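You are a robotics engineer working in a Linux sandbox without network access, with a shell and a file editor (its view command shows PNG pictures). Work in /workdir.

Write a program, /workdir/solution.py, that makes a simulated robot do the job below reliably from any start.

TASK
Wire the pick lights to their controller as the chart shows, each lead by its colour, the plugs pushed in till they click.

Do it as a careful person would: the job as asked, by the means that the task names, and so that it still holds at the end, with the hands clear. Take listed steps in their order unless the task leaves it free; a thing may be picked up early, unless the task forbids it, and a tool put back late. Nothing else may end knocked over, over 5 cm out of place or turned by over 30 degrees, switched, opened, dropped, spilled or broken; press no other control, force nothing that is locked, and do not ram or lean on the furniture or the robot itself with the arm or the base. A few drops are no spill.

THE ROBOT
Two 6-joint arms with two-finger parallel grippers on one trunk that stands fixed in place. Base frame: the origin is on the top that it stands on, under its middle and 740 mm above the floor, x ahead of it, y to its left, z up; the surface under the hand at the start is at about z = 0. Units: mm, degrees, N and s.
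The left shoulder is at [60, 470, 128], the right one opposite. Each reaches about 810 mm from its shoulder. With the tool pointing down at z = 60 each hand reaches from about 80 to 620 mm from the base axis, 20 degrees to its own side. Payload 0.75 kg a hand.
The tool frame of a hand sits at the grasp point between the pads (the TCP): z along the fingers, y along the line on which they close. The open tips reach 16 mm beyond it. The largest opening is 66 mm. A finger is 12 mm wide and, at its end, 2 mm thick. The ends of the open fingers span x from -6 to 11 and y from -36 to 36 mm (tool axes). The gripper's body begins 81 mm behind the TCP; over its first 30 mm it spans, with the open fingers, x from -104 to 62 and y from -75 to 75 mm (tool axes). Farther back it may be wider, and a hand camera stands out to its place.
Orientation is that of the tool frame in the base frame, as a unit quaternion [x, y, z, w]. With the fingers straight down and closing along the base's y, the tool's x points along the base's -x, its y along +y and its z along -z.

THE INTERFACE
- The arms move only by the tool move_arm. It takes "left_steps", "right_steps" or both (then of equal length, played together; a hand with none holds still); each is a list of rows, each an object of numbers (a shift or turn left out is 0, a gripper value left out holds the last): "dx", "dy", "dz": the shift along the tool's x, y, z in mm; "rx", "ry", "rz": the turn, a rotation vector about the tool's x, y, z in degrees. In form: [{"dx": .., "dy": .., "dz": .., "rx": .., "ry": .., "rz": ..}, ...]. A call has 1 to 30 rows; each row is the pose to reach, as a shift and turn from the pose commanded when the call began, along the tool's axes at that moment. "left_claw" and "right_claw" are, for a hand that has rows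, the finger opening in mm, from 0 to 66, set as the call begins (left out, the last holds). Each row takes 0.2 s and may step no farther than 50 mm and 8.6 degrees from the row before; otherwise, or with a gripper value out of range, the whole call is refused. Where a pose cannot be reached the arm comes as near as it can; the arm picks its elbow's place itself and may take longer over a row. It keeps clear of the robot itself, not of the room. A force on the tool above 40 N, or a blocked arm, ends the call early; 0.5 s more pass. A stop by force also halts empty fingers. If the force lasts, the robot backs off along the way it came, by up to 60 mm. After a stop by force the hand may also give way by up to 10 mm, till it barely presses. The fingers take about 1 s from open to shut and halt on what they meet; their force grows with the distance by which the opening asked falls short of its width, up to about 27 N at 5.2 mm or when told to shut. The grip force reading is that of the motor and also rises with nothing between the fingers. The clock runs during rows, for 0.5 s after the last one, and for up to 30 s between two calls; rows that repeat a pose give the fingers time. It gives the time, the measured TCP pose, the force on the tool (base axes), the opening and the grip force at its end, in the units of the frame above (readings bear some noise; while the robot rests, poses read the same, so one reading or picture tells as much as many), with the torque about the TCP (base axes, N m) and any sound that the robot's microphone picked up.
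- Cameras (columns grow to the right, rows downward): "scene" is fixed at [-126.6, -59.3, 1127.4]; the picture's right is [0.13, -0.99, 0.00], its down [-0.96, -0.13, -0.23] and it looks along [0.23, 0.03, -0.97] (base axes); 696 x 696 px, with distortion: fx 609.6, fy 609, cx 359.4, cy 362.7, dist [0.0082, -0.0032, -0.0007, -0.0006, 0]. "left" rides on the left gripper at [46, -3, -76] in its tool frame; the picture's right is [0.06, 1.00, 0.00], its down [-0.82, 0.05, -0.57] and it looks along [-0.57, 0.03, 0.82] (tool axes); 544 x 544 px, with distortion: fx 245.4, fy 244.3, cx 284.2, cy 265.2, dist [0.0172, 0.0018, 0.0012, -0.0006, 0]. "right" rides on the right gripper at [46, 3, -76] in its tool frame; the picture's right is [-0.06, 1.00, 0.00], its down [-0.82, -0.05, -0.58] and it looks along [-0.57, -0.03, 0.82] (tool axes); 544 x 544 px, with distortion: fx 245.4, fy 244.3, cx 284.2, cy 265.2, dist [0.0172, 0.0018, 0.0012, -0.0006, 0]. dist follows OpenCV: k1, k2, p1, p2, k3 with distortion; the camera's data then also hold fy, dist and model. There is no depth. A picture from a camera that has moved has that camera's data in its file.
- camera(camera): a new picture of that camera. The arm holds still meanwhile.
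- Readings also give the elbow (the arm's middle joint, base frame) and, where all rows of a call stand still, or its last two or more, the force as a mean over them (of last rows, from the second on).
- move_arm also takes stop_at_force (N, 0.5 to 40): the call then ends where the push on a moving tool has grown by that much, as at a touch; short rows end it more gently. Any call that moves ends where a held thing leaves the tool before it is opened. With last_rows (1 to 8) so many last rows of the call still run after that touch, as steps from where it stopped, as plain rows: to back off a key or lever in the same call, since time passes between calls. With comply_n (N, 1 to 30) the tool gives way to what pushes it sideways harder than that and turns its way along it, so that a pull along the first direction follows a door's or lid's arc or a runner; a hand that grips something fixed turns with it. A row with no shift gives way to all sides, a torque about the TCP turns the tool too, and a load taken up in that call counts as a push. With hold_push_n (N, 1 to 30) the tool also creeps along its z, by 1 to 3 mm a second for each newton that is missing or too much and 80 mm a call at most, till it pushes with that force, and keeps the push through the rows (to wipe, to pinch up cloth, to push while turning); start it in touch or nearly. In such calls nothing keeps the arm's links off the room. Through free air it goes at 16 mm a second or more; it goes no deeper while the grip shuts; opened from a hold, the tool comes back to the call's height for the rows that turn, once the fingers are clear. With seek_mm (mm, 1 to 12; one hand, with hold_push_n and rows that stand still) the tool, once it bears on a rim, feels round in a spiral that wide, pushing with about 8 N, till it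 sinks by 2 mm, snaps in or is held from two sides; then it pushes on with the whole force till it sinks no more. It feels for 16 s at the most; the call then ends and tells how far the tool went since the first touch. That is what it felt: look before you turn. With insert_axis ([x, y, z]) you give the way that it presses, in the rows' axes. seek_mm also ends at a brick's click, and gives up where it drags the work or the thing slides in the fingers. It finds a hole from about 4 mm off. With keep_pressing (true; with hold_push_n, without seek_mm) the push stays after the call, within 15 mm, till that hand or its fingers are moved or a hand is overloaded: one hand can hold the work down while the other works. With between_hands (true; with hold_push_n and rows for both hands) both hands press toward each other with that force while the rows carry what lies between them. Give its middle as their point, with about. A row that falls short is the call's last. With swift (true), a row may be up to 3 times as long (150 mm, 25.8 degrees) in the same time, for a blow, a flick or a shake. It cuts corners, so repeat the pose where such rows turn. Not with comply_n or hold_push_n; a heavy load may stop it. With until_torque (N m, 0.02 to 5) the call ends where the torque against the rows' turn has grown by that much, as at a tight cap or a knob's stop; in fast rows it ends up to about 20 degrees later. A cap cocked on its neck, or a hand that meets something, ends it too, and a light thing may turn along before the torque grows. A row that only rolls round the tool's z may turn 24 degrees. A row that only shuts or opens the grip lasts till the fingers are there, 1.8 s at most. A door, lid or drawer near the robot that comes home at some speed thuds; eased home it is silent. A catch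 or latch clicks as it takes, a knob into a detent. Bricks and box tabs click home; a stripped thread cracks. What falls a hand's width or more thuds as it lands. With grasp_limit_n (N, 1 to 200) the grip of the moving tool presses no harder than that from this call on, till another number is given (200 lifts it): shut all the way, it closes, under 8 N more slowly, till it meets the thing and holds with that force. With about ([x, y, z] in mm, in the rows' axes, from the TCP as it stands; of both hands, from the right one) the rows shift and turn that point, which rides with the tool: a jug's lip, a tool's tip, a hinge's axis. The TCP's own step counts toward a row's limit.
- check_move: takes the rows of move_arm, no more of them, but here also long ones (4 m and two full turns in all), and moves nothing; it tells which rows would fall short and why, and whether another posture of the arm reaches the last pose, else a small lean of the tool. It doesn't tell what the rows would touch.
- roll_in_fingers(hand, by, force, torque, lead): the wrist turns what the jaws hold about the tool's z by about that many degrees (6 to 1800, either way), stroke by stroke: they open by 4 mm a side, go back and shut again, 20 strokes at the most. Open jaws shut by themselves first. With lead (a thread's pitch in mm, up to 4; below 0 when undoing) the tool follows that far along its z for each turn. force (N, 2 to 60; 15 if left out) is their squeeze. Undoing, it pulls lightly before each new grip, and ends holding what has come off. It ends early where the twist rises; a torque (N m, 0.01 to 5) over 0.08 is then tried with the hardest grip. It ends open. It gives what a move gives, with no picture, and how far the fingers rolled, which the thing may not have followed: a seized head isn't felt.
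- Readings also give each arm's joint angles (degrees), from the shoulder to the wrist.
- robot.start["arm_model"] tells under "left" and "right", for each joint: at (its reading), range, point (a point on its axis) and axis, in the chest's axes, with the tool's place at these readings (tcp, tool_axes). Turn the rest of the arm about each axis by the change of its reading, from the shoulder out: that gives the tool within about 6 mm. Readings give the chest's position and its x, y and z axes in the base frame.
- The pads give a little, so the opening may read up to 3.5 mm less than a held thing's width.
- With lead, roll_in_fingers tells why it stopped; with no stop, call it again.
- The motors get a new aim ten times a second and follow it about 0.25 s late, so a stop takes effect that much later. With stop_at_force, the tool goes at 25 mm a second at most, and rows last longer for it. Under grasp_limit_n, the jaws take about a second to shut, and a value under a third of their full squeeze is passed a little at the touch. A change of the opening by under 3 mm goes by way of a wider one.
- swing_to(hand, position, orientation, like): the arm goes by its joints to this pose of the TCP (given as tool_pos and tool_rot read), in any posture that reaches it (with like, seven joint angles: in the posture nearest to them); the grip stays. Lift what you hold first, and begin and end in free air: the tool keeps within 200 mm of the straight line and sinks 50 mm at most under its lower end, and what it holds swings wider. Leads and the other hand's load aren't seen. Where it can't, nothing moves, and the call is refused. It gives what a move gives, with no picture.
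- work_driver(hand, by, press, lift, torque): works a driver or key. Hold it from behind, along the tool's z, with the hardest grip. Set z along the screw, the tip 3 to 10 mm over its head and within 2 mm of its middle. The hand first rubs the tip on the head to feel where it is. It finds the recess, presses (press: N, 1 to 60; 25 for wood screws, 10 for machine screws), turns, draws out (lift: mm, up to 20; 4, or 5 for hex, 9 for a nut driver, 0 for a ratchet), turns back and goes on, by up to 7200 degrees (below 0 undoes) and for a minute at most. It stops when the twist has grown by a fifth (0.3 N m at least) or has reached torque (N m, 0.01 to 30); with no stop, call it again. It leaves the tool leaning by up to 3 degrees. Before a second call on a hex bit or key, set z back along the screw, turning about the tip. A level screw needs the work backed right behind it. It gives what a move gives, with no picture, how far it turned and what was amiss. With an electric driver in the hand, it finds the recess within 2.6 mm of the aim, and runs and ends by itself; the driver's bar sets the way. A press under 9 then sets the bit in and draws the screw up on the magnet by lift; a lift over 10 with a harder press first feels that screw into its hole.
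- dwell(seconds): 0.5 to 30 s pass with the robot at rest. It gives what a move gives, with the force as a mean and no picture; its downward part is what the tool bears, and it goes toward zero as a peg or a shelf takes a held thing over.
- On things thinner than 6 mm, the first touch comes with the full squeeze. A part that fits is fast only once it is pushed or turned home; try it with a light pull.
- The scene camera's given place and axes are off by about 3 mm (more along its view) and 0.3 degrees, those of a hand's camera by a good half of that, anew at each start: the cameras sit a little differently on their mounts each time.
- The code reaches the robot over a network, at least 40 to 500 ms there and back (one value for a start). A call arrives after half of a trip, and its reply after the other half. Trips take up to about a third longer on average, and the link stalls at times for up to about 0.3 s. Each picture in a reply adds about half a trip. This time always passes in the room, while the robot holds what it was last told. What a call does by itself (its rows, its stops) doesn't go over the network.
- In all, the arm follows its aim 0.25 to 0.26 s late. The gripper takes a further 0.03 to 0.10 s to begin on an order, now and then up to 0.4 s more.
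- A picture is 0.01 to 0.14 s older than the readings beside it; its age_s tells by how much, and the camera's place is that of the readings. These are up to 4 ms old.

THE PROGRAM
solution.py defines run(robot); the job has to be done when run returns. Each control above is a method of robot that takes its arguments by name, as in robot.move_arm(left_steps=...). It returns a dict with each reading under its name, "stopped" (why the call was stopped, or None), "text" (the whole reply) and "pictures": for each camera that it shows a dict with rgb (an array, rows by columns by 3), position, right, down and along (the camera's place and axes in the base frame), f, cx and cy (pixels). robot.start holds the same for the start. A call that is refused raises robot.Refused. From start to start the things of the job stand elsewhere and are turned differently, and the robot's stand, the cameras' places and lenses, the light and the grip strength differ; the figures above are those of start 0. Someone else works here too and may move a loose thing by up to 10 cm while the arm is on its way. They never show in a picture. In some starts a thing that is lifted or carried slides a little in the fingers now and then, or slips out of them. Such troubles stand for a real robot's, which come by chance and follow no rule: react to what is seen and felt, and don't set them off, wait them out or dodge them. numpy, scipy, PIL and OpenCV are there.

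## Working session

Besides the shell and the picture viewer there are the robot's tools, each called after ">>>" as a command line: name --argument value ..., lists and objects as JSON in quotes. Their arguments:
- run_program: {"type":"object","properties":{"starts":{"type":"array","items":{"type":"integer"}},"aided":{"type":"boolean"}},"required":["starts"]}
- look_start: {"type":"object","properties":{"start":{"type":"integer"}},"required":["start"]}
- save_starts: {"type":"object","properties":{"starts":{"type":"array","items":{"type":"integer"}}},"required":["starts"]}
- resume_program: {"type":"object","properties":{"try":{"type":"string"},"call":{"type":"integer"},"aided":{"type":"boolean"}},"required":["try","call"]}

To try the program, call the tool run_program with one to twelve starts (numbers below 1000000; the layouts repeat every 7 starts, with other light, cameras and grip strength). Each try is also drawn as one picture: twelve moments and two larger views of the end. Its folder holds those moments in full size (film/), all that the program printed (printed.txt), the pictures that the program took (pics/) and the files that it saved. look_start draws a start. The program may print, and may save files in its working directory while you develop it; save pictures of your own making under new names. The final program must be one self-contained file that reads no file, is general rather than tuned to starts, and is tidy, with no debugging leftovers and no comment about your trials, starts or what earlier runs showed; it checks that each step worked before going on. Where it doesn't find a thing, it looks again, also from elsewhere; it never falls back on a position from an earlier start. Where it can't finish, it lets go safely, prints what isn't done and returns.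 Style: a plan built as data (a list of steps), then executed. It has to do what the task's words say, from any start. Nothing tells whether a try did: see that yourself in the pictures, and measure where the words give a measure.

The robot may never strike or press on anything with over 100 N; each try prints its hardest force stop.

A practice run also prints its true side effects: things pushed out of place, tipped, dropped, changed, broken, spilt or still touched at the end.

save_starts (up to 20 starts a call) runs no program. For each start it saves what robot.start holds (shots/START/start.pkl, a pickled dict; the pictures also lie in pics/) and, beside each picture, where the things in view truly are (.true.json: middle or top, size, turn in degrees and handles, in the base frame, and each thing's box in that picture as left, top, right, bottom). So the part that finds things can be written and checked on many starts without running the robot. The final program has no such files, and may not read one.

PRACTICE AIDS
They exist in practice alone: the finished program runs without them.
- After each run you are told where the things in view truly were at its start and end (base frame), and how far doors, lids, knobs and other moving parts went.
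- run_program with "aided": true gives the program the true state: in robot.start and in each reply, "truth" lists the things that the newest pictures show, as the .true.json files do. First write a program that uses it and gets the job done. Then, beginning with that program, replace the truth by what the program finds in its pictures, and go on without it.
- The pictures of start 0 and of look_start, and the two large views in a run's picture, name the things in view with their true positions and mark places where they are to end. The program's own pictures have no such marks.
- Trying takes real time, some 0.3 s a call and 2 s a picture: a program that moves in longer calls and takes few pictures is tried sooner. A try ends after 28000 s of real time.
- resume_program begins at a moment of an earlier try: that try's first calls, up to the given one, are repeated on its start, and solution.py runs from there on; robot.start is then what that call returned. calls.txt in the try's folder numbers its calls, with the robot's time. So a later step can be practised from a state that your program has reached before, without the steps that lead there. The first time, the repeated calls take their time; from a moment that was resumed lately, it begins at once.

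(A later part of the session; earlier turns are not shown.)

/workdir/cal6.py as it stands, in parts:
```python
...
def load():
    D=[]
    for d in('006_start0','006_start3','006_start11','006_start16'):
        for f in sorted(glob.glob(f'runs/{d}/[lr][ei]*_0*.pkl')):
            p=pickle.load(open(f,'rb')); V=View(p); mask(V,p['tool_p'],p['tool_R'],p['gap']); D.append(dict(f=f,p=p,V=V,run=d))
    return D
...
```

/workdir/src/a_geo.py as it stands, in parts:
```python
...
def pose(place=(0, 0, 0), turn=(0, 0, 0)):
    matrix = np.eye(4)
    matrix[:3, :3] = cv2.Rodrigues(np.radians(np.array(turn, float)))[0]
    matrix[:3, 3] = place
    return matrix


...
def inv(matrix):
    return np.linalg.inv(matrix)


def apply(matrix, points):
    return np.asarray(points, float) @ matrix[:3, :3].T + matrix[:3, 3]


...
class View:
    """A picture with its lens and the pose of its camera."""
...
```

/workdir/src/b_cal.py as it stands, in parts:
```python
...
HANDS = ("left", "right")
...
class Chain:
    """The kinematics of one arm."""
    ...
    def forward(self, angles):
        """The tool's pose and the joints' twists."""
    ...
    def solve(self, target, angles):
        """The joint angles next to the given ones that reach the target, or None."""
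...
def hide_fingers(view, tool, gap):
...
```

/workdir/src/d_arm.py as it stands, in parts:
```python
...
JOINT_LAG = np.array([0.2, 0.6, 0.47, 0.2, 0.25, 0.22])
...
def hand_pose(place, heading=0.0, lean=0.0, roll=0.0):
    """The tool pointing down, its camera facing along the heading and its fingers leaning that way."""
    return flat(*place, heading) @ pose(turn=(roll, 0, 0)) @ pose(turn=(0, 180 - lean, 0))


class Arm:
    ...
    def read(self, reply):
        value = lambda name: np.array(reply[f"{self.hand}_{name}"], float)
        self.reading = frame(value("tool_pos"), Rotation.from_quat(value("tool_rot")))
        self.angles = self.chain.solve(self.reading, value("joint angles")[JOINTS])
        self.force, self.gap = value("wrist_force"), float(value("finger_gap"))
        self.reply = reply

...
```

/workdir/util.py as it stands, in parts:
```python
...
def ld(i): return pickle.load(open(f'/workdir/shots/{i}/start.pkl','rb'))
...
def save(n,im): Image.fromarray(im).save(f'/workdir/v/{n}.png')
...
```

View /workdir/v/s.png

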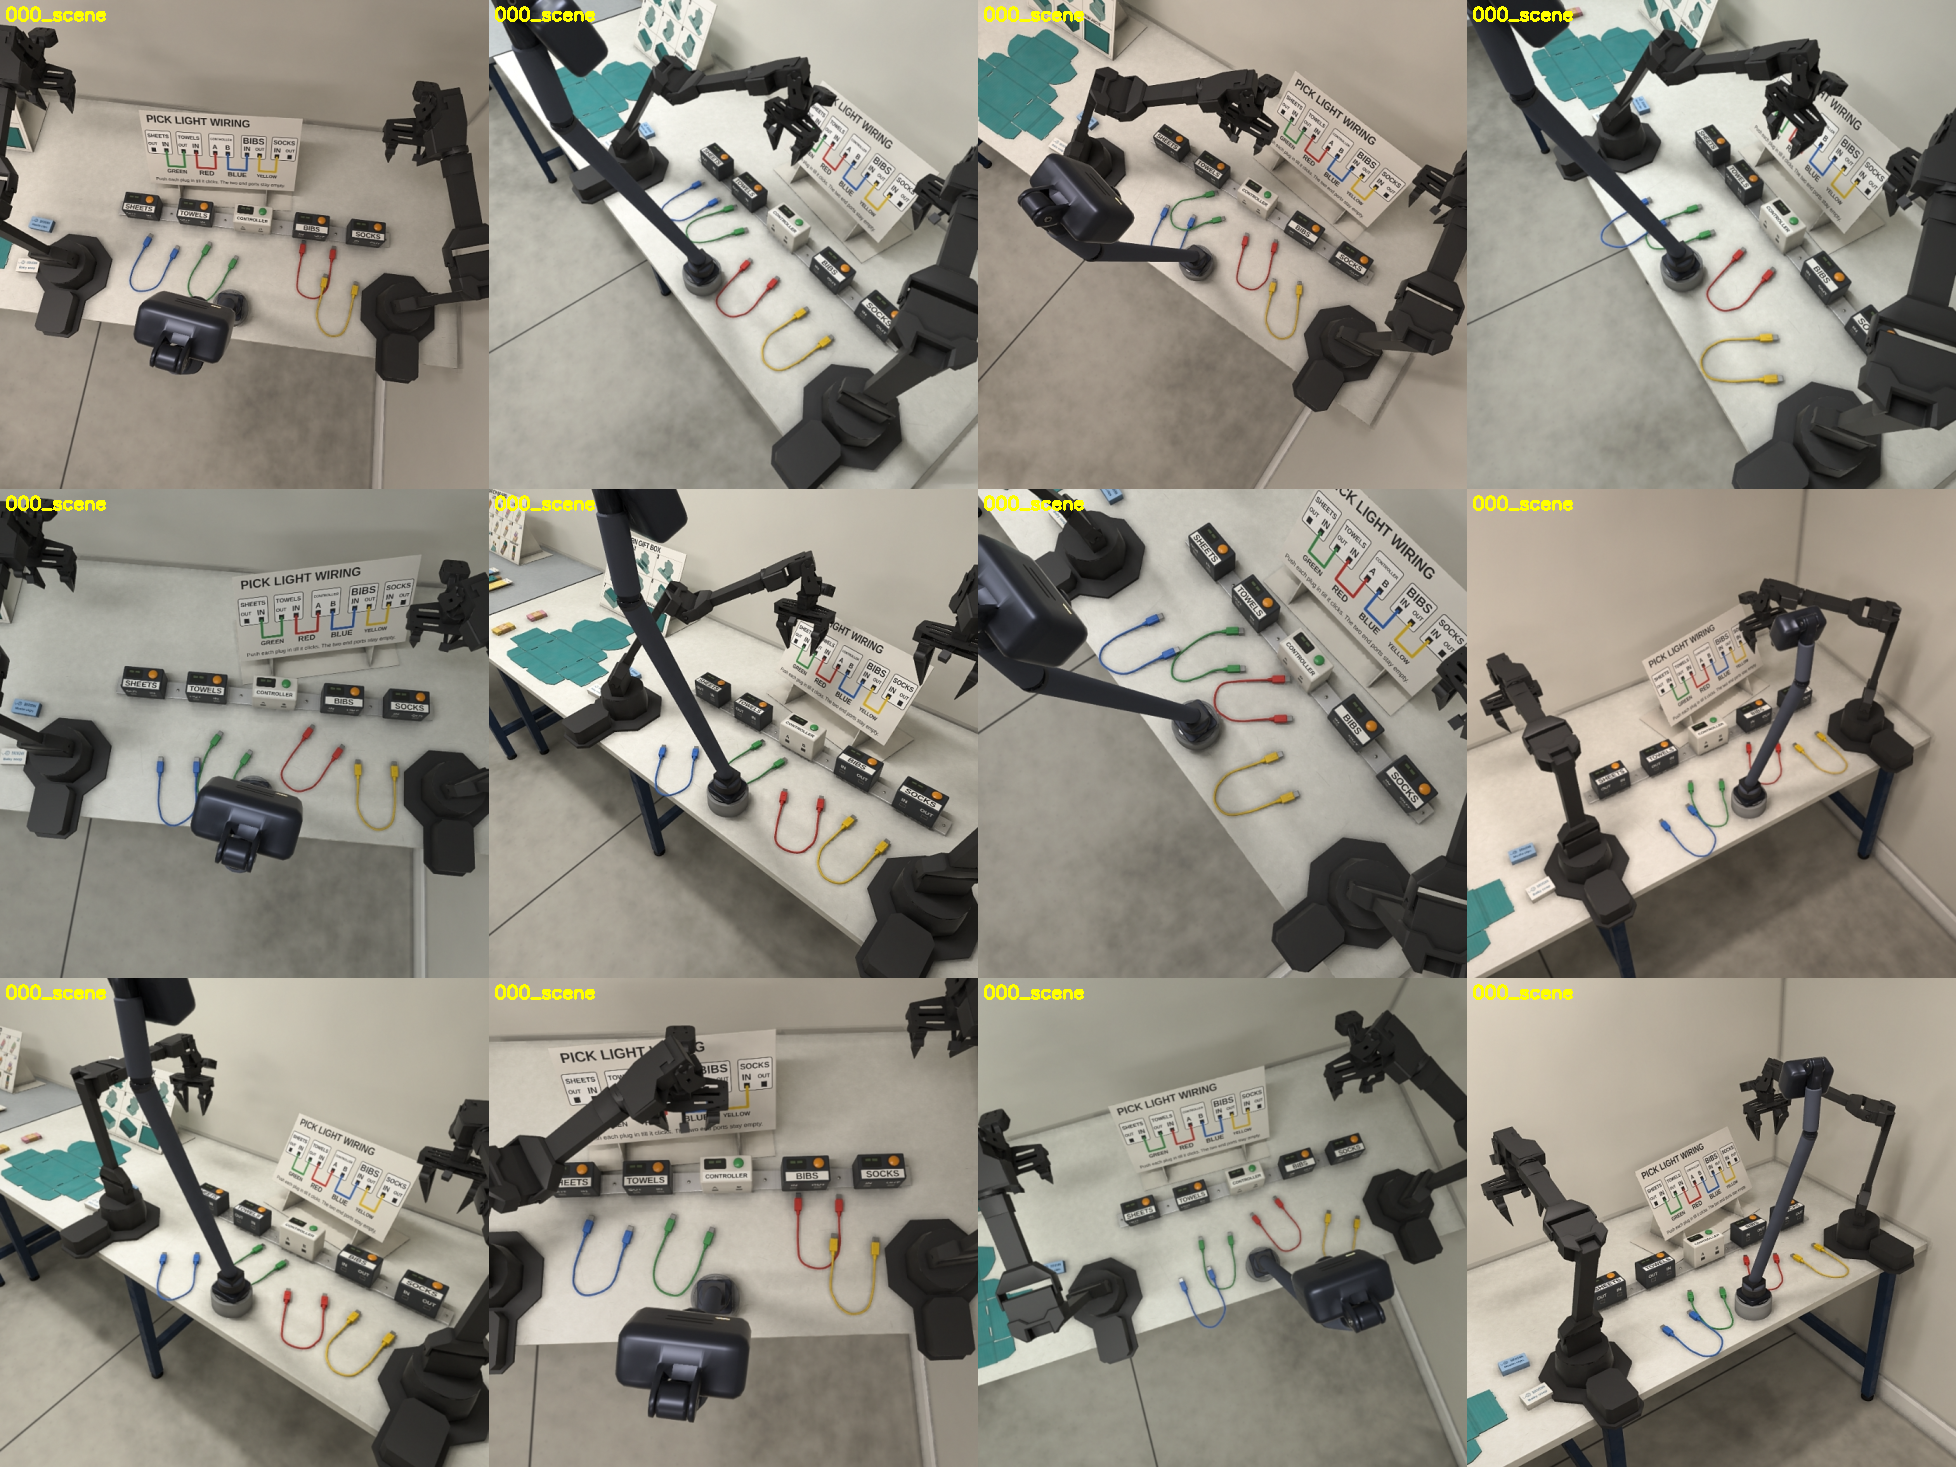

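```bash
cd /workdir && cat > core.py <<'E'
import glob,pickle,time,sys,json,os
from util import ld,save,sheet
exec(''.join(open('/workdir/src/'+f).read() for f in('a_geo.py','b_cal.py','c_plug.py','d_arm.py')))
np.set_printoptions(precision=1,suppress=True,linewidth=200)
def show(T): return np.r_[T[:3,3],Rotation.from_matrix(T[:3,:3]).as_euler('xyz',degrees=True)]
def things(i): return json.load(open(f'/workdir/shots/{i}/pics/000_scene.true.json'))['things']
def lv(f):
    d=pickle.load(open(f,'rb')); R=d['read_pose']
    v=View(dict(rgb=d['rgb'],position=R[:3,3],right=R[:3,0],down=R[:3,1],along=R[:3,2],f=d['focal'][0],fy=d['focal'][1],cx=d['centre'][0],cy=d['centre'][1],dist=d['dist']))
    for k,x in d.items(): setattr(v,k,x)
    if 'mount' in d:
        P=v.pose; v.pose=v.read_pose; hide_fingers(v,v.read_pose@inv(v.mount),v.gap); v.pose=P
    return v
E
cat > t1.py <<'E'
from core import *
s=ld(0); ch={h:Chain(s,h) for h in HANDS}
def elbow(c,q):
    link=np.eye(4)
    for a,p,d in zip(c.axes[:2],c.points[:2],(q-c.zero)[:2]):
        st=pose(turn=a*d); st[:3,3]=p-st[:3,:3]@p; link=link@st
    return apply(link,c.points[2])
for i in range(7):
    for t in things(i):
        if 'plug' not in t['name']: continue
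        x,y,z=t['centre'];h='left' if y>0 else 'right';c=ch[h];o=[]
        for lean,zz in((15,20),(15,70),(0,20),(0,70)):
            q=c.solve(hand_pose((x,y,zz),t['yaw']+90,lean),np.array([80,0,120,0,60,80.])); o.append('  -' if q is None else '%4.0f'%abs(elbow(c,q)[1]))
            if not len(o)-1: q0=q
        print(i,t['name'][:6],(x,y,z),t['yaw']+90,t['tilt'],*o,q0)
E
python3 t1.py; python3 -c "
from core import *
ims=[lv(f.replace('/g','/v')).rgb[::-1,::-1] for f in sorted(glob.glob('runs/007_start0/g0*.pkl'))]
save('s',np.vstack([np.hstack(ims[:4]),np.hstack(ims[4:])]))"
```

```text
0 red pl (208.0, -21.0, 7.0) -35.0 90  256  270  275  290 [ 77.5  34.5  80.8 -14.6  71.1 118. ]
0 red pl (156.0, -95.0, 7.0) -35.0 90  308  330  329  352 [ 82.4  21.1 104.2 -15.   62.5 125.2]
0 green  (196.0, 131.0, 7.0) -35.0 90  372  402  350  374 [ 73.1   8.3 124.3 -15.5  36.5  49.7]
0 green  (145.0, 57.0, 7.0) -35.0 90  323  348  304  324 [ 83.6  17.7 109.9 -16.3  43.6  59.6]
0 blue p (69.0, 261.0, 7.0) -11.0 90  470  515  471  514 [101.8 -11.2 148.6 -21.5  44.9 106.3]
0 blue p (51.0, 173.0, 7.0) -11.0 90  392  426  393  426 [101.7   3.8 130.7 -20.5  47.5 104.9]
0 yellow (89.0, -150.0, 7.0) -16.0 90  359  389  374  405 [ 93.5  10.1 121.7 -17.4  54.6 120.4]
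0 yellow (63.0, -236.0, 7.0) -16.0 90  425  464  447  487 [100.6  -2.6 139.  -17.1  51.7 128.2]
1 red pl (207.0, -185.0, 7.0) -4.0 90  387  419  385  412 [ 71.7   5.5 128.4 -21.   44.3  90.5]
1 red pl (201.0, -275.0, 7.0) -4.0 90  457  497  446  478 [ 65.7  -8.5 145.8 -22.3  39.6  86.6]
1 green  (168.0, 97.0, 7.0) -21.0 90  343  370  330  353 [ 80.4  13.7 116.1 -18.7  44.   72.2]
1 green  (135.0, 13.0, 7.0) -21.0 90  286  305  274  291 [ 86.5  25.9  96.  -17.1  53.   75.2]
1 blue p (170.0, 275.0, 7.0) -17.0 90  483  528  458  494 [ 71.3 -13.8 151.1 -21.1  35.7  70.7]
1 blue p (143.0, 189.0, 7.0) -17.0 90  412  449  399  431 [ 82.8  -0.1 135.9 -21.5  40.   81.8]
1 yellow (113.0, -257.0, 7.0) -7.0 89  454  498  461  502 [ 89.5  -8.2 145.5 -20.7  46.4 111.3]
1 yellow (102.0, -346.0, 7.0) -7.0 90  554  605  558  602 [ 94.  -27.3 161.4 -19.2  50.4 113.9]
2 red pl (113.0, -36.0, 7.0) 13.0 90  297  318  291  310 [ 89.6  23.3 100.6 -18.1  54.   87. ]
2 red pl (134.0, -124.0, 7.0) 13.0 90  359  389  352  378 [ 85.9  10.2 121.6 -20.2  45.6  86.8]
2 green  (197.0, 148.0, 7.0) -18.0 90  375  406  361  387 [ 74.    7.6 125.3 -19.4  40.2  70. ]
2 green  (170.0, 62.0, 7.0) -18.0 90  316  340  306  325 [ 81.2  19.3 107.1 -18.   48.1  74.6]
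2 blue p (176.0, 286.0, 7.0) -1.0 90  479  523  464  499 [ 70.6 -12.9 150.3 -22.4  39.5  86.5]
2 blue p (175.0, 196.0, 7.0) -1.0 90  403  438  399  429 [ 76.9   1.8 133.4 -21.5  43.1  91.4]
2 yellow (133.0, -231.0, 7.0) -3.0 90  433  474  434  471 [ 84.9  -4.2 141.  -21.5  44.7 103.4]
2 yellow (130.0, -321.0, 7.0) -3.0 90  525  575  515  557 [ 83.  -21.7 157.7 -21.4  45.  101.3]
3 red pl (146.0, -72.0, 7.0) 23.0 90  327  352  314  336 [ 84.2  16.8 111.3 -18.3  46.1  73.2]
3 red pl (180.0, -155.0, 7.0) 23.0 90  385  418  369  396 [ 76.2   5.4 128.5 -19.3  38.6  67.5]
3 green  (207.0, 106.0, 7.0) -39.0 90  355  382  332  353 [ 72.1  12.1 118.7 -13.4  37.4  42.9]
3 green  (150.0, 36.0, 7.0) -39.0 90  310  333  289  307 [ 82.9  20.5 105.2 -14.8  44.4  53.6]
3 blue p (75.0, 184.0, 7.0) 14.0 90  385  419  402  436 [ 96.7   4.9 129.2 -17.7  52.6 122.3]
3 blue p (97.0, 96.0, 7.0) 14.0 90  322  346  334  359 [ 91.9  17.8 109.6 -17.   57.9 115.6]
3 yellow (77.0, -220.0, 7.0) 22.0 90  442  484  432  470 [ 97.6  -5.9 142.9 -22.2  41.3  92.1]
3 yellow (116.0, -287.0, 7.0) 30.0 90  520  569  488  531 [ 85.9 -20.6 156.8 -20.8  37.   71.7]
4 red pl (141.0, -28.0, 7.0) 19.0 90  294  315  284  302 [ 85.7  23.9  99.5 -17.5  51.9  76.9]
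4 red pl (171.0, -113.0, 7.0) 19.0 90  353  381  340  364 [ 79.6  11.7 119.2 -19.2  43.2  74. ]
4 green  (117.0, 156.0, 7.0) -9.0 90  381  414  377  407 [ 88.9   5.7 128.  -20.9  45.5  94.4]
4 green  (103.0, 67.0, 7.0) -9.0 90  316  339  313  335 [ 91.1  19.1 107.6 -18.7  52.8  93.4]
4 blue p (13.0, 243.0, 7.0) 5.0 90  429  465  450  489 [113.   -2.8 139.3 -16.8  51.9 129.4]
4 blue p (21.0, 153.0, 7.0) 5.0 89  364  393  376  407 [105.7   9.9 121.9 -17.2  54.8 121.4]
4 yellow (78.0, -242.0, 7.0) -29.0 90  423  462  452  493 [ 96.1  -2.3 138.6 -15.3  53.4 135.2]
4 yellow (35.0, -321.0, 7.0) -29.0 90  485  529  535  581 [111.9 -14.2 151.5 -11.5  55.  148.5]
5 red pl (181.0, -124.0, 7.0) -31.0 90  329  354  347  371 [ 78.4  16.9 111.1 -16.7  58.2 118.9]
5 red pl (135.0, -201.0, 7.0) -31.0 90  388  422  410  444 [ 84.    4.4 129.9 -16.9  53.4 126.1]
5 green  (141.0, 107.0, 7.0) -28.0 90  355  385  339  364 [ 84.   10.9 120.4 -18.8  41.7  69.3]
5 green  (99.0, 27.0, 7.0) -28.0 90  299  321  285  303 [ 90.9  22.7 101.5 -17.4  50.2  73.4]
5 blue p (60.0, 237.0, 7.0) 5.0 90  433  474  448  489 [102.2  -4.2 141.  -19.   49.4 120.3]
5 blue p (67.0, 147.0, 7.0) 5.0 90  363  393  372  403 [ 97.7   9.4 122.7 -18.5  52.7 114.5]
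5 yellow (97.0, -253.0, 7.0) 2.0 90  458  502  460  502 [ 93.9  -8.9 146.2 -21.3  45.2 107.3]
5 yellow (101.0, -343.0, 7.0) 2.0 90  561  611  555  599 [ 94.8 -28.6 162.2 -20.   48.9 106.3]
6 red pl (94.0, -98.0, 7.0) 26.0 90  348  377  335  360 [ 92.   12.3 118.4 -19.5  44.9  79.4]
6 red pl (133.0, -179.0, 7.0) 26.0 90  410  448  393  425 [ 84.3   0.2 135.6 -20.8  38.1  74. ]
6 green  (193.0, 65.0, 7.0) -10.0 90  312  335  306  325 [ 78.3  20.5 105.2 -18.2  50.1  79.4]
6 green  (177.0, -23.0, 7.0) -10.0 90  273  290  279  295 [ 81.7  29.4  89.9 -17.   62.2  99.8]
6 blue p (5.0, 245.0, 7.0) 37.0 90  411  445  450  489 [110.6   0.7 134.8  -9.4  57.5 153.5]
6 blue p (59.0, 173.0, 7.0) 37.0 90  363  393  393  426 [ 97.3   9.5 122.6 -12.4  59.1 141.7]
6 yellow (131.0, -257.0, 7.0) -6.0 90  454  498  457  496 [ 84.8  -8.2 145.5 -21.4  45.  106.3]
6 yellow (122.0, -347.0, 7.0) -6.0 90  557  607  544  586 [ 85.2 -27.8 161.7 -20.2  48.2 105. ]
```

View /workdir/v/s.png

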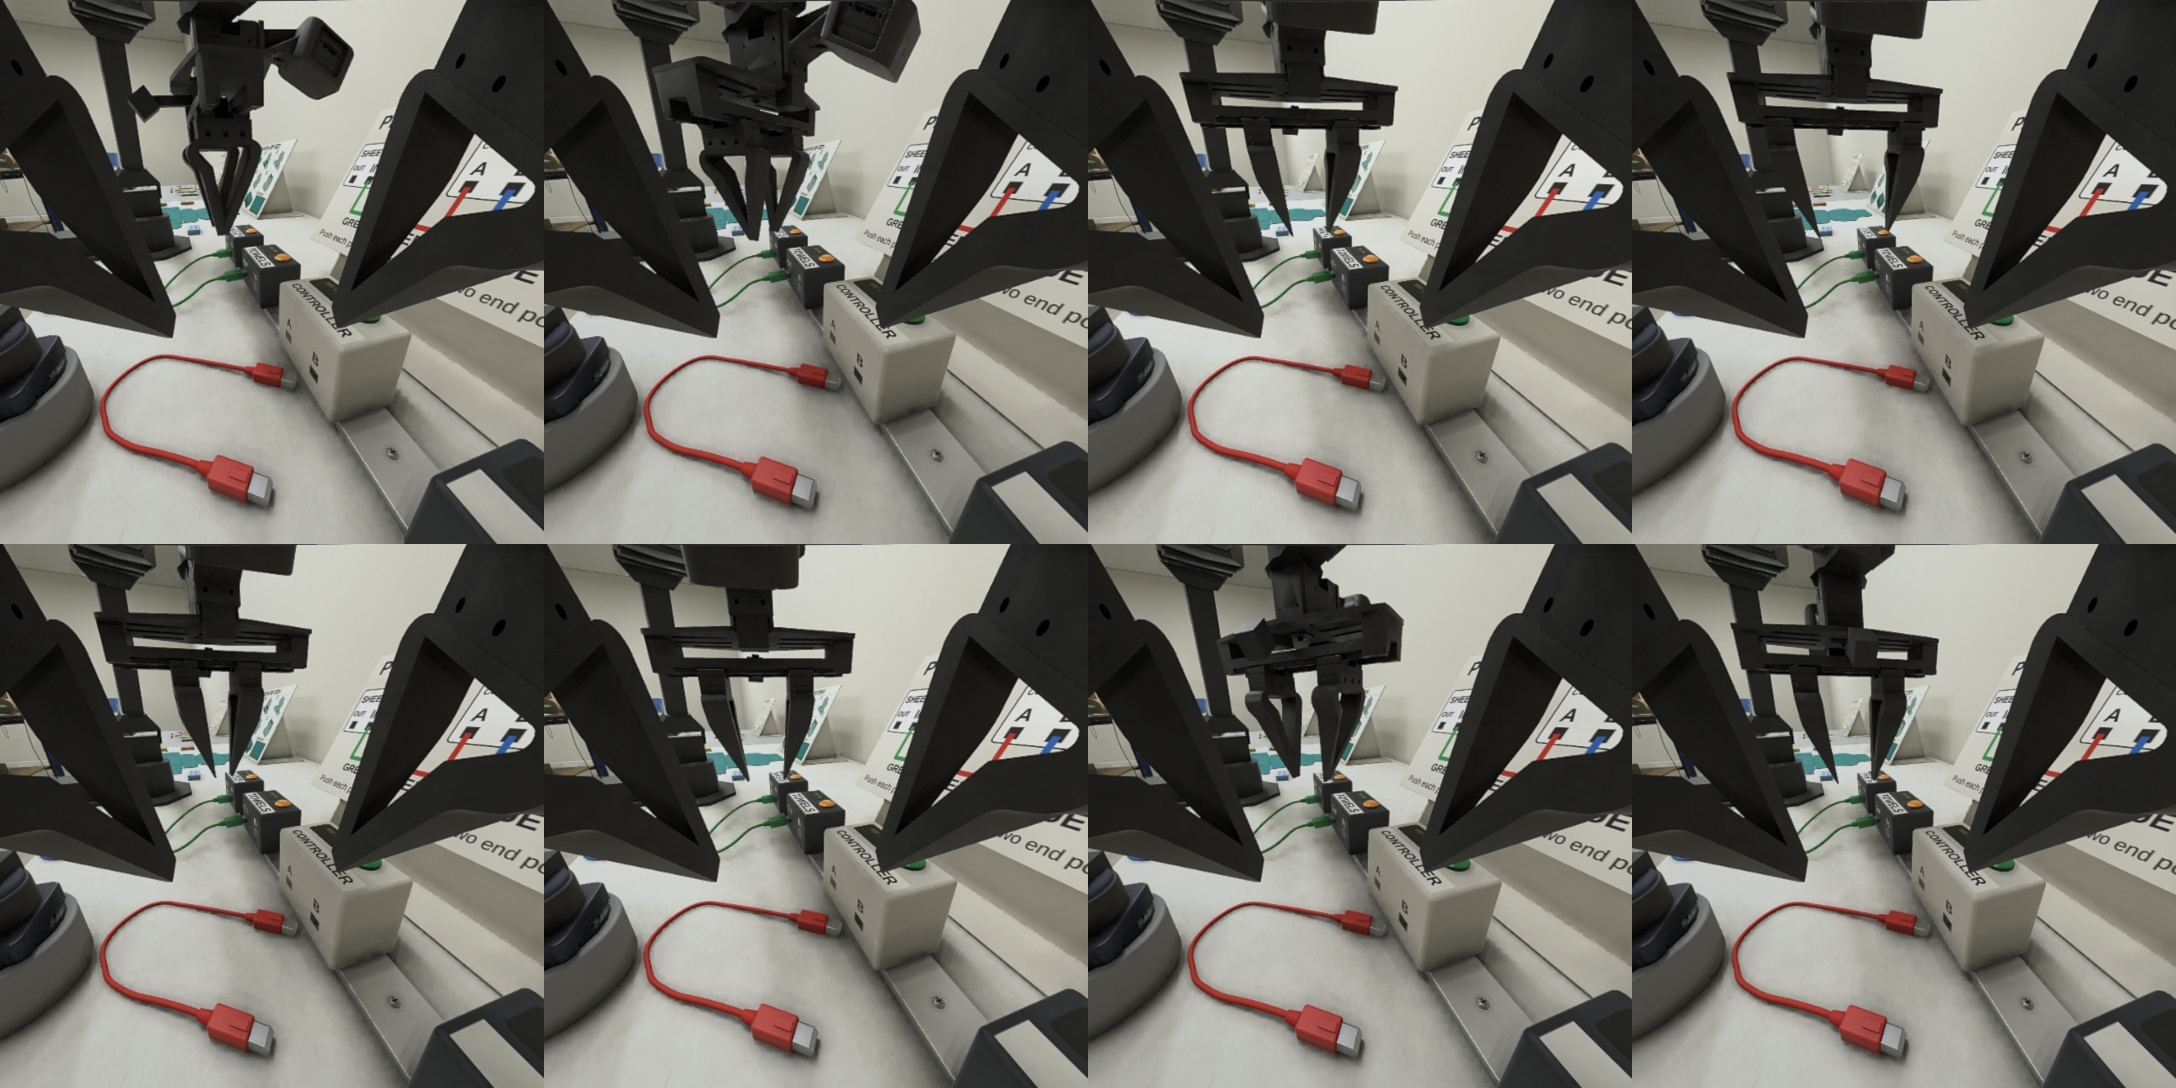

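```bash
cd /workdir && cat > t2.py <<'E'
from core import *
np.set_printoptions(precision=2)
s=ld(0); c=Chain(s,'left'); L=[l for l in pickle.load(open('runs/007_start0/log.pkl','rb')) if l['hand']=='left']
E=[];T=[]
for l in L:
    tool,tw=c.forward(l['angles']); F=np.array(l['reply']['left_wrist_force']); M=np.array(l['reply']['left_moment'])*1000+np.cross(tool[:3,3],F)
    tau=-np.degrees(tw.T@np.r_[F,M])/1000; e=l['exact']-l['angles']; E.append(e);T.append(tau)
    print('%-7s'%l['tag'],'exact',e,'lead',l['lead'],'tau',tau,'move',l['angles']-l['began'])
E=np.array(E);T=np.array(T)
for j in range(6):
    a,b=np.polyfit(E[:,j],T[:,j],1);print(j,a,b,(T[:,j]-a*E[:,j]-b).std())
E
python3 t2.py | cut -c1-220
```

```text
aside   exact [-0.46  0.01  0.28  0.34  0.4  -0.18] lead [ 0.2  -0.6   0.47  0.2   0.25  0.22] tau [-0.07  0.29  1.06 -0.07  0.49  0.06] move [ 24.87 -42.11  31.58   0.11   9.27  25.08]
survey  exact [ 0.34  0.54  0.13  0.29 -0.63  0.01] lead [ 0.2   0.6   0.47 -0.2  -0.25  0.22] tau [-0.13  0.38  0.92 -0.13  0.06 -0.01] move [ 39.53  17.33  16.41  -4.8  -34.04  41.87]
survey  exact [ 0.04 -0.08  0.11  0.79 -0.42 -0.85] lead [ 0.2   0.6   0.47 -0.2  -0.25  0.22] tau [ 0.15  0.54  0.38  0.1  -0.39 -0.03] move [ 18.78  15.43   5.21 -31.27 -15.14  67.77]
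survey  exact [-0.02  0.22 -0.75  1.02  0.24 -0.52] lead [-0.2   0.6  -0.47  0.2   0.25 -0.22] tau [-0.04 -0.32 -1.44 -0.16 -0.58 -0.02] move [ -8.73  15.73 -24.05  25.67  16.29 -83.04]
survey  exact [ 0.24  0.19 -0.89  0.7  -0.27 -0.46] lead [ 0.2   0.6  -0.47 -0.2  -0.25  0.22] tau [ 0.1   0.13 -0.91 -0.16 -0.76 -0.04] move [  2.1    4.56  -1.8   -8.05 -15.34  36.69]
survey  exact [-0.07  0.02 -0.72  1.59 -0.8  -1.21] lead [ 0.2   0.6  -0.47  0.2  -0.25 -0.22] tau [ 0.09  0.07 -1.45 -0.02 -1.03  0.03] move [  4.04   5.63 -10.27   3.7  -14.66 -20.  ]
survey  exact [-0.17 -0.12 -0.77  1.04  0.22 -0.09] lead [-0.2   0.6  -0.47  0.2   0.25  0.22] tau [-0.14 -0.94 -2.07 -0.19 -1.17  0.  ] move [ -0.62  22.36 -36.62   4.28  33.63  15.28]
survey  exact [-0.16 -0.68  0.18  1.12 -0.32  0.34] lead [-0.2   0.6  -0.47  0.2   0.25  0.22] tau [ 0.18 -0.92 -2.55  0.11 -1.82  0.03] move [ -1.53   6.01 -13.49  10.29   9.38  17.2 ]
aside   exact [-1.68  0.17 -0.02  0.63  0.42 -1.61] lead [-0.2  -0.6   0.47  0.2   0.25 -0.22] tau [ 0.07  0.21  1.02  0.15  0.63 -0.01] move [-39.74 -85.29  73.85   1.06  10.47 -61.07]
hover   exact [-0.12  0.18 -0.18  1.18 -0.09 -0.94] lead [ 0.2   0.6   0.47 -0.2  -0.25  0.22] tau [-0.1   0.83  1.02 -0.01  0.23 -0.03] move [ 34.51  48.37  -8.57 -14.68 -49.51   8.73]
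near    exact [-0.22 -0.09  0.44  1.23 -0.67 -1.03] lead [-0.2   0.6   0.47 -0.2  -0.25  0.22] tau [-0.31  1.13  0.78 -0.06 -0.02 -0.  ] move [-1.03  3.52  0.17 -1.25 -3.98  0.92]
down    exact [ 0.05 -0.1   0.57  1.48 -0.64 -1.11] lead [ 0.2   0.6   0.47 -0.2  -0.25 -0.22] tau [-0.08  0.55  0.52  0.1  -0.03  0.05] move [ 0.16  0.91  0.73 -0.6  -2.   -0.52]
grip    exact [ 0.03 -0.22  0.54  1.54 -0.5  -1.2 ] lead [ 0.18  0.54  0.69 -0.13 -0.38 -0.01] tau [ 0.26  1.75  1.52  0.17  0.14 -0.04] move [ 0.02  0.12  0.03 -0.06 -0.14  0.09]
lift    exact [-0.35 -1.43 -0.49  2.02  0.15 -2.07] lead [ 0.16 -0.6  -0.47  0.2   0.25 -0.22] tau [ 0.18 -1.43 -0.87  0.03  0.1   0.03] move [ 0.26 -3.08 -1.7   1.22  4.66 -1.14]
front   exact [-0.32 -0.44 -0.14  1.31 -0.33 -1.37] lead [-0.2   0.6  -0.47 -0.2  -0.25 -0.22] tau [ 0.06 -0.27 -1.21 -0.12 -0.76  0.04] move [ -4.48 -19.37  22.1   -8.15   4.34  36.4 ]
app     exact [-0.88 -0.31 -0.22  1.55 -0.48 -2.07] lead [-0.2   0.6  -0.47  0.2  -0.25 -0.22] tau [-0.14 -0.43 -0.91 -0.17 -0.31  0.02] move [-1.67  0.28 -0.2   0.29 -0.47 -1.32]
app     exact [-0.46 -0.13 -0.24  1.01 -0.24 -1.11] lead [-0.2   0.6  -0.47 -0.2  -0.25 -0.22] tau [-0.04 -0.26 -1.46 -0.42 -0.74 -0.11] move [-1.55  0.2  -0.32  0.1  -0.55 -2.25]
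app     exact [-0.63  0.   -0.31  1.24  0.05 -1.11] lead [-0.2   0.6  -0.47 -0.2   0.25  0.22] tau [ 0.14 -0.2  -1.06 -0.18 -0.3  -0.01] move [-0.16  0.14 -0.12 -0.21  0.19  0.31]
in 2    exact [-0.52  0.14 -0.42  1.27 -0.26 -1.32] lead [-0.2   0.6  -0.47 -0.21 -0.25 -0.22] tau [-0.35 -0.41 -1.25 -0.35 -0.55 -0.03] move [-1.08  0.32 -0.26  0.04 -0.51 -1.25]
in 6    exact [-0.78  0.11 -0.4   1.11 -0.39 -1.18] lead [-0.2   0.6  -0.47  0.2  -0.25 -0.22] tau [-0.18  0.32 -1.61 -0.35 -1.09 -0.  ] move [-0.67  0.39 -0.35  0.65 -0.14 -1.09]
in 10   exact [-0.98  0.09 -0.29  0.82 -0.76 -1.51] lead [-0.2   0.6  -0.47 -0.2  -0.25 -0.22] tau [-0.33  0.32 -2.15 -0.72 -1.59 -0.12] move [-0.72  0.39 -0.45 -0.02  0.09 -0.61]
in 13   exact [-1.34  0.15 -0.34  0.6  -1.01 -1.56] lead [-0.2   0.6  -0.47 -0.2  -0.25 -0.22] tau [-1.26  0.9  -2.2  -1.   -1.73 -0.03] move [-0.32  0.22 -0.22  0.29  0.05 -0.64]
in 16   exact [-1.59  0.12 -0.44  0.09 -1.07 -1.58] lead [-0.2   0.6  -0.47 -0.2  -0.25 -0.22] tau [-1.15  1.16 -2.89 -1.02 -2.23 -0.04] move [-0.42  0.31 -0.17  0.58 -0.13 -0.67]
in 19   exact [-1.93  0.12 -0.52 -0.11 -1.19 -1.32] lead [-0.2   0.6  -0.47 -0.2  -0.25 -0.22] tau [-1.82  0.56 -4.17 -1.65 -2.35 -0.06] move [-0.32  0.29 -0.19  0.28 -0.07 -0.95]
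in 23   exact [-1.97  0.18 -0.51 -0.05 -1.32 -1.84] lead [-0.2   0.6  -0.47 -0.2  -0.25 -0.22] tau [-1.39  1.03 -3.6  -1.46 -2.68 -0.12] move [-0.83  0.33 -0.39  0.04 -0.11 -0.39]
relax   exact [-1.95  0.16 -0.51 -0.04 -1.29 -1.83] lead [-1.52  0.79 -0.74 -1.6  -1.13 -0.48] tau [-1.7   1.44 -3.21 -1.54 -2.52 -0.09] move [-0.02  0.03 -0.   -0.01 -0.03 -0.01]
pull    exact [ 0.81 -1.28  0.77  1.64  0.44 -0.09] lead [ 0.2  -0.6   0.47 -0.2   0.25  0.22] tau [ 0.78 -1.82  2.3   0.92  2.35  0.14] move [ 0.27 -0.52  0.46 -0.47  0.01  0.36]
relax   exact [ 0.79 -1.26  0.77  1.63  0.41 -0.1 ] lead [ 1.25 -0.61  0.55  0.15  0.58  1.22] tau [ 0.41 -1.72  2.98  0.82  2.73  0.15] move [ 0.02 -0.03  0.    0.01  0.03  0.01]
open    exact [ 0.62 -1.19  0.7   1.91  0.5  -0.71] lead [ 1.23 -0.59  0.55  0.15  0.55  1.21] tau [ 0.09 -0.01 -0.4  -0.1  -0.11 -0.03] move [ 0.17 -0.07  0.07 -0.28 -0.09  0.61]
away    exact [-0.27 -0.94 -0.19  1.11 -0.11 -1.3 ] lead [ 0.2  -0.6  -0.47  0.2   0.25 -0.22] tau [-0.05 -0.77 -0.76 -0.06  0.21  0.04] move [ 2.05 -5.68 -2.3   2.77  7.95 -1.66]
away    exact [-0.43 -0.83 -0.2   1.23 -0.07 -0.73] lead [ 0.2  -0.6  -0.47  0.2   0.25  0.22] tau [ 0.03 -0.68 -0.9  -0.02  0.14  0.04] move [ 7.3  -6.16 -1.75  1.07  9.22  4.28]
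hover   exact [ 0.08 -0.32  0.89  1.53 -0.91 -0.83] lead [ 0.2   0.6   0.47 -0.2  -0.25  0.22] tau [-0.29  0.86  1.03 -0.15  0.26 -0.05] move [  7.16  36.36 -27.48  12.08 -17.95 -62.27]
near    exact [-0.36 -0.24  0.66  1.74 -0.73 -1.26] lead [-0.2   0.6   0.47  0.2  -0.25 -0.22] tau [-0.57  0.94  0.8  -0.06  0.09  0.08] move [-0.57  2.37  1.19  0.7  -4.59 -0.82]
down    exact [-0.12 -0.24  0.7   1.12 -0.93 -0.66] lead [-0.2   0.6   0.47 -0.2  -0.25 -0.22] tau [-0.22  4.1   2.01  0.1  -0.22 -0.02] move [-0.3   0.95  0.3   0.08 -1.13 -0.86]
grip    exact [-0.79 -0.25  0.65  1.45 -0.49 -1.16] lead [-0.12  0.6   0.45 -0.63 -0.3   0.13] tau [-0.98  3.78  2.34 -0.15  0.14  0.04] move [ 0.67  0.02  0.05 -0.33 -0.44  0.5 ]
lift    exact [-0.44 -1.88 -0.1   2.11 -0.06 -1.69] lead [-0.45 -0.6  -0.47  0.2   0.25 -0.22] tau [ 0.11 -1.39 -0.75  0.07  0.1   0.04] move [-0.47 -2.44 -1.59  0.31  4.26 -0.02]
front   exact [-0.62 -0.34 -0.23  1.27 -0.6  -1.32] lead [-0.2   0.6  -0.47 -0.2  -0.25 -0.22] tau [ 0.2  -0.25 -1.57 -0.29 -0.99 -0.07] move [ -0.66 -10.03  13.68 -16.29   8.8   73.73]
app     exact [-0.52 -0.15 -0.46  1.27 -0.24 -1.59] lead [-0.2   0.6  -0.47 -0.2  -0.25 -0.22] tau [ 0.31 -0.23 -1.46 -0.12 -0.95 -0.02] move [-1.96  0.35 -0.39 -0.04 -0.51 -1.87]
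app     exact [-0.39 -0.22 -0.42  1.15  0.06 -1.23] lead [-0.2   0.6  -0.47 -0.23  0.25 -0.22] tau [ 0.55 -0.03 -1.53 -0.02 -0.81 -0.02] move [-0.83  0.34 -0.4   0.11  0.25 -1.17]
app     exact [-0.43 -0.33 -0.05  1.13 -0.62 -0.99] lead [-0.2   0.6  -0.47 -0.2  -0.25 -0.22] tau [ 0.03 -0.3  -1.37 -0.08 -0.69  0.06] move [-0.24  0.21 -0.53  0.1   0.1  -0.48]
in 2    exact [-0.3  -0.26  0.5   1.04 -0.54 -0.73] lead [-0.2   0.6   0.47 -0.2  -0.25 -0.22] tau [-0.22  0.76  0.73  0.02  0.11 -0.01] move [-0.78  0.07  0.3   0.13 -0.21 -0.78]
in 6    exact [-0.74 -0.2  -0.37  0.72 -0.6  -1.16] lead [-0.2   0.6  -0.47 -0.2  -0.25 -0.22] tau [-0.28  0.   -2.6  -0.65 -1.41 -0.12] move [-0.26  0.14 -0.33  0.37 -0.07 -0.27]
in 10   exact [-1.15 -0.22 -0.3   0.63 -1.04 -1.9 ] lead [-0.2   0.6  -0.47 -0.2  -0.25 -0.22] tau [-0.48  0.72 -3.19 -0.69 -2.1  -0.13] move [-0.27  0.24 -0.34  0.15  0.33  0.04]
in 13   exact [-1.15 -0.15 -0.35  0.48 -0.97 -1.93] lead [-0.2   0.6  -0.47 -0.2  -0.25 -0.22] tau [-0.57 -0.07 -2.95 -0.91 -1.88 -0.19] move [-0.51  0.09 -0.16  0.19 -0.16 -0.5 ]
in 16   exact [-1.41 -0.09 -0.35  0.22 -1.23 -1.98] lead [-0.2   0.6  -0.47 -0.2  -0.25 -0.22] tau [-0.84  1.19 -3.42 -1.05 -2.59 -0.25] move [-0.24  0.1  -0.21  0.3   0.18 -0.47]
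in 19   exact [-1.79 -0.03 -0.42  0.13 -1.43 -2.17] lead [-0.2   0.6  -0.47 -0.2  -0.25 -0.22] tau [-1.28  1.32 -2.82 -1.19 -2.34 -0.24] move [-0.12  0.11 -0.15  0.13  0.12 -0.34]
in 23   exact [-2.28 -0.05 -0.49 -0.07 -1.63 -2.64] lead [-0.2   0.6  -0.47 -0.2  -0.25 -0.22] tau [-1.81  1.62 -4.11 -1.48 -3.22 -0.22] move [-0.16  0.26 -0.23  0.26  0.09 -0.22]
relax   exact [-2.14 -0.12 -0.39 -0.22 -1.64 -2.52] lead [-2.01  0.75 -0.78 -1.64 -1.41 -1.64] tau [-1.98  1.81 -3.89 -1.55 -3.05 -0.22] move [-0.14  0.07 -0.1   0.15  0.02 -0.12]
pull    exact [ 0.51 -1.58  0.82  2.15  0.04 -0.41] lead [ 0.2  -0.6   0.47 -0.2   0.25  0.22] tau [ 0.85 -0.55  2.89  0.94  2.05  0.12] move [ 0.5  -0.17  0.33 -0.97  0.19  0.76]
relax   exact [ 0.53 -1.49  0.8   1.81  0.04 -0.28] lead [ 0.7  -0.73  0.55  0.72  0.2   0.49] tau [ 0.54 -0.65  2.26  0.74  1.77  0.13] move [-0.02 -0.09  0.02  0.34 -0.01 -0.13]
open    exact [ 0.51 -1.49  0.79  1.95  0.06 -0.39] lead [ 0.71 -0.64  0.54  0.55  0.21  0.55] tau [ 0.   -0.05  0.45 -0.    0.22 -0.04] move [ 0.01 -0.    0.01 -0.14 -0.01  0.11]
away    exact [ 0.12 -1.46 -0.15  1.05 -0.12 -0.84] lead [ 0.2  -0.6  -0.47  0.2   0.25 -0.22] tau [-0.1  -0.88 -0.39 -0.01  0.35  0.06] move [ 1.47 -3.94 -1.89  1.79  6.1  -0.86]
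away    exact [ 0.05 -1.37 -0.38  0.85  0.16 -0.06] lead [ 0.2  -0.6  -0.47  0.2   0.25  0.22] tau [ 0.14 -1.04 -0.5   0.06  0.41  0.03] move [ 5.13 -4.37 -1.28  1.24  6.51  2.77]
pose    exact [-0.41 -0.32  0.17  1.12 -0.47 -0.68] lead [-0.2   0.6  -0.47  0.2   0.25 -0.22] tau [ 0.27 -0.28 -1.58  0.18 -0.9   0.04] move [ -5.24  19.45 -36.91  16.59  19.07 -12.11]
pose    exact [-0.38 -1.67  0.61  1.06 -0.38 -0.79] lead [-0.2  -0.6   0.47  0.2  -0.25 -0.22] tau [-0.52  0.08  1.81 -0.2   1.23 -0.01] move [ -0.01   0.06   0.83   0.21  -1.23 -45.03]
pose    exact [-0.37 -1.72  0.03  1.01 -0.03 -0.78] lead [ 0.2  -0.6  -0.47 -0.2   0.25 -0.22] tau [-0.02 -1.   -0.55 -0.06  0.27 -0.01] move [  0.39   0.03  -0.61  -0.43   0.45 -45.09]
pose    exact [-0.57 -1.56  0.78  1.11  0.   -0.69] lead [-0.2  -0.6   0.47  0.2   0.25 -0.22] tau [-0.27  0.64  1.84 -0.03  1.14  0.01] move [-0.36 -0.14  0.23  0.46  0.05 -0.1 ]
pose    exact [-0.52 -1.5   0.03  0.65 -0.08 -0.36] lead [-0.19 -0.6  -0.47 -0.2   0.25  0.22] tau [-0.24 -1.28 -0.96 -0.23  0.07 -0.04] move [-0.05 -0.09 -0.24 -0.    0.07  0.11]
pose    exact [-0.2  -0.32  0.25  0.93 -0.06 -0.8 ] lead [ 0.2   0.6   0.47 -0.2   0.28 -0.22] tau [ 0.47  0.68  0.13  0.25 -0.38 -0.01] move [ 0.11  0.03  0.76 -0.31  0.01 -9.98]
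pose    exact [-0.25 -1.69  0.04  0.95  0.01 -0.06] lead [ 0.2  -0.6  -0.47 -0.2  -0.25  0.22] tau [ 0.09 -0.48  0.86 -0.02  0.76 -0.01] move [ -0.     0.12  -0.99   0.15  -0.67 144.65]
pose    exact [-0.51 -1.68  0.46  1.16  0.02 -0.07] lead [-0.2  -0.6   0.47  0.2   0.25  0.22] tau [-0.04 -0.4   1.67  0.05  1.45  0.02] move [-0.12 -0.07  0.73  0.2   0.78 45.32]
0 0.7097985275640314 0.12551818217986063 0.3427339322808969
1 0.8497530880167232 0.5933809085305499 0.9380514009038602
2 3.035513794995402 -0.629747082418316 1.1136500877329238
3 0.7821647804621482 -1.035946694283705 0.3444950013693624
4 1.8504319204078046 0.3024814732649649 0.8215917408742053
5 0.07985845708658322 0.06273673779704067 0.06566726825416538
```

```bash
cd /workdir && cat > t3.py <<'E'
from core import *
from scipy.optimize import least_squares
np.set_printoptions(precision=2)
s=ld(0); c=Chain(s,'left'); L=[l for l in pickle.load(open('runs/007_start0/log.pkl','rb')) if l['hand']=='left']
L=[l for l in L if l['tag'] in('aside','survey','hover','near','lift','front','app','away','pose')]
X=[c.forward(l['exact'])[0] for l in L]; S=np.array([np.sign(l['lead']) for l in L]); mv=np.array([(l['angles']-l['began'])*np.sign(l['lead']) for l in L])
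def res(x):
    return np.array([c.solve(pose(x[:3],x[3:6])@T,l['angles'])-l['angles'] for T,l in zip(X,L)])-S*x[6:12]
r=least_squares(lambda x:(res(x)*(mv>0.2)).ravel(),np.r_[np.zeros(6),JOINT_LAG],diff_step=None,x_scale=1,loss='soft_l1',f_scale=.15,jac='3-point',max_nfev=15)
print(r.x); R=res(r.x)
for l,e,m in zip(L,R,mv): print('%-7s'%l['tag'],' '.join('%6.2f%s'%(a,' ' if b>.2 else '*') for a,b in zip(e,m)),' last row',len(l['rows']))
print([R[mv[:,j]>.2,j].std().round(2) for j in range(6)])
E
python3 t3.py | cut -c1-220
```

```text
[ 3.03  0.57 -5.35  0.48 -0.83 -0.03  0.19  0.4   0.33  0.14  0.16  0.3 ]
aside     1.48    0.14   -0.04   -0.62*  -0.02    1.45   last row 8
survey    0.79    0.50   -0.27   -0.61   -0.60    0.73   last row 6
survey   -0.02    0.13   -0.29   -0.12   -0.01   -0.37   last row 6
survey    0.38    0.27   -0.56   -0.04    0.12    0.47   last row 9
survey    0.19    0.26   -0.70   -0.27    0.03   -0.02   last row 5
survey   -0.13    0.13   -0.53    0.07   -0.55   -0.07   last row 5
survey    0.14    0.00   -0.67   -0.04    0.16   -0.05   last row 5
survey    0.17   -0.56    0.21    0.07   -0.41    0.30   last row 4
aside     0.15    0.52   -0.36   -0.36   -0.04    0.25   last row 16
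hover    -0.17    0.21   -0.66*  -0.03    0.15   -0.29   last row 11
near      0.07   -0.08   -0.05*  -0.08   -0.40   -0.29   last row 3
lift     -0.38   -0.60   -0.32    0.50    0.08   -0.81   last row 2
front     0.12   -0.42*   0.06*   0.14   -0.04*  -0.01*  last row 8
app      -0.44   -0.32   -0.03    0.06   -0.19   -0.68   last row 4
app      -0.01   -0.15   -0.06   -0.20*   0.06    0.29   last row 3
app      -0.19*  -0.03*  -0.13*   0.04    0.04*  -0.31   last row 1
away     -0.06   -0.18    0.02   -0.27   -0.17    0.04   last row 3
away     -0.10    0.01    0.06   -0.02   -0.16   -0.06   last row 3
hover    -0.01   -0.25    0.41*   0.35*  -0.75   -0.28*  last row 12
near     -0.11   -0.18    0.16    0.17   -0.56   -0.02   last row 2
lift     -0.12   -1.00    0.07    0.62   -0.22   -0.52*  last row 2
front    -0.29   -0.28*  -0.04*   0.24   -0.28*  -0.21*  last row 12
app      -0.19   -0.11   -0.28    0.23*   0.09   -0.46   last row 6
app      -0.05   -0.19   -0.25    0.11*   0.07   -0.11   last row 3
app      -0.09   -0.30    0.12    0.07*  -0.29*   0.14   last row 1
away      0.18   -0.63    0.05   -0.20   -0.14    0.23   last row 3
away      0.18   -0.47   -0.15   -0.30    0.10    0.36   last row 3
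pose      0.14   -0.32    0.32    0.05   -0.65    0.09   last row 5
pose      0.18*  -0.87*   0.10   -0.03   -0.25   -0.01   last row 7
pose     -0.19   -0.91*   0.18    0.21   -0.21   -0.01   last row 7
pose     -0.01   -0.76*   0.28    0.03   -0.18*   0.09*  last row 1
pose      0.06*  -0.70*   0.18   -0.15*  -0.26*  -0.17*  last row 1
pose     -0.05*  -0.32*  -0.25    0.14   -0.23*  -0.03   last row 2
pose     -0.06*  -0.88*   0.20    0.14*   0.14    0.12   last row 21
pose      0.05*  -0.88*  -0.04    0.08*  -0.16    0.11   last row 7
[np.float64(0.36), np.float64(0.36), np.float64(0.28), np.float64(0.25), np.float64(0.27), np.float64(0.42)]
```

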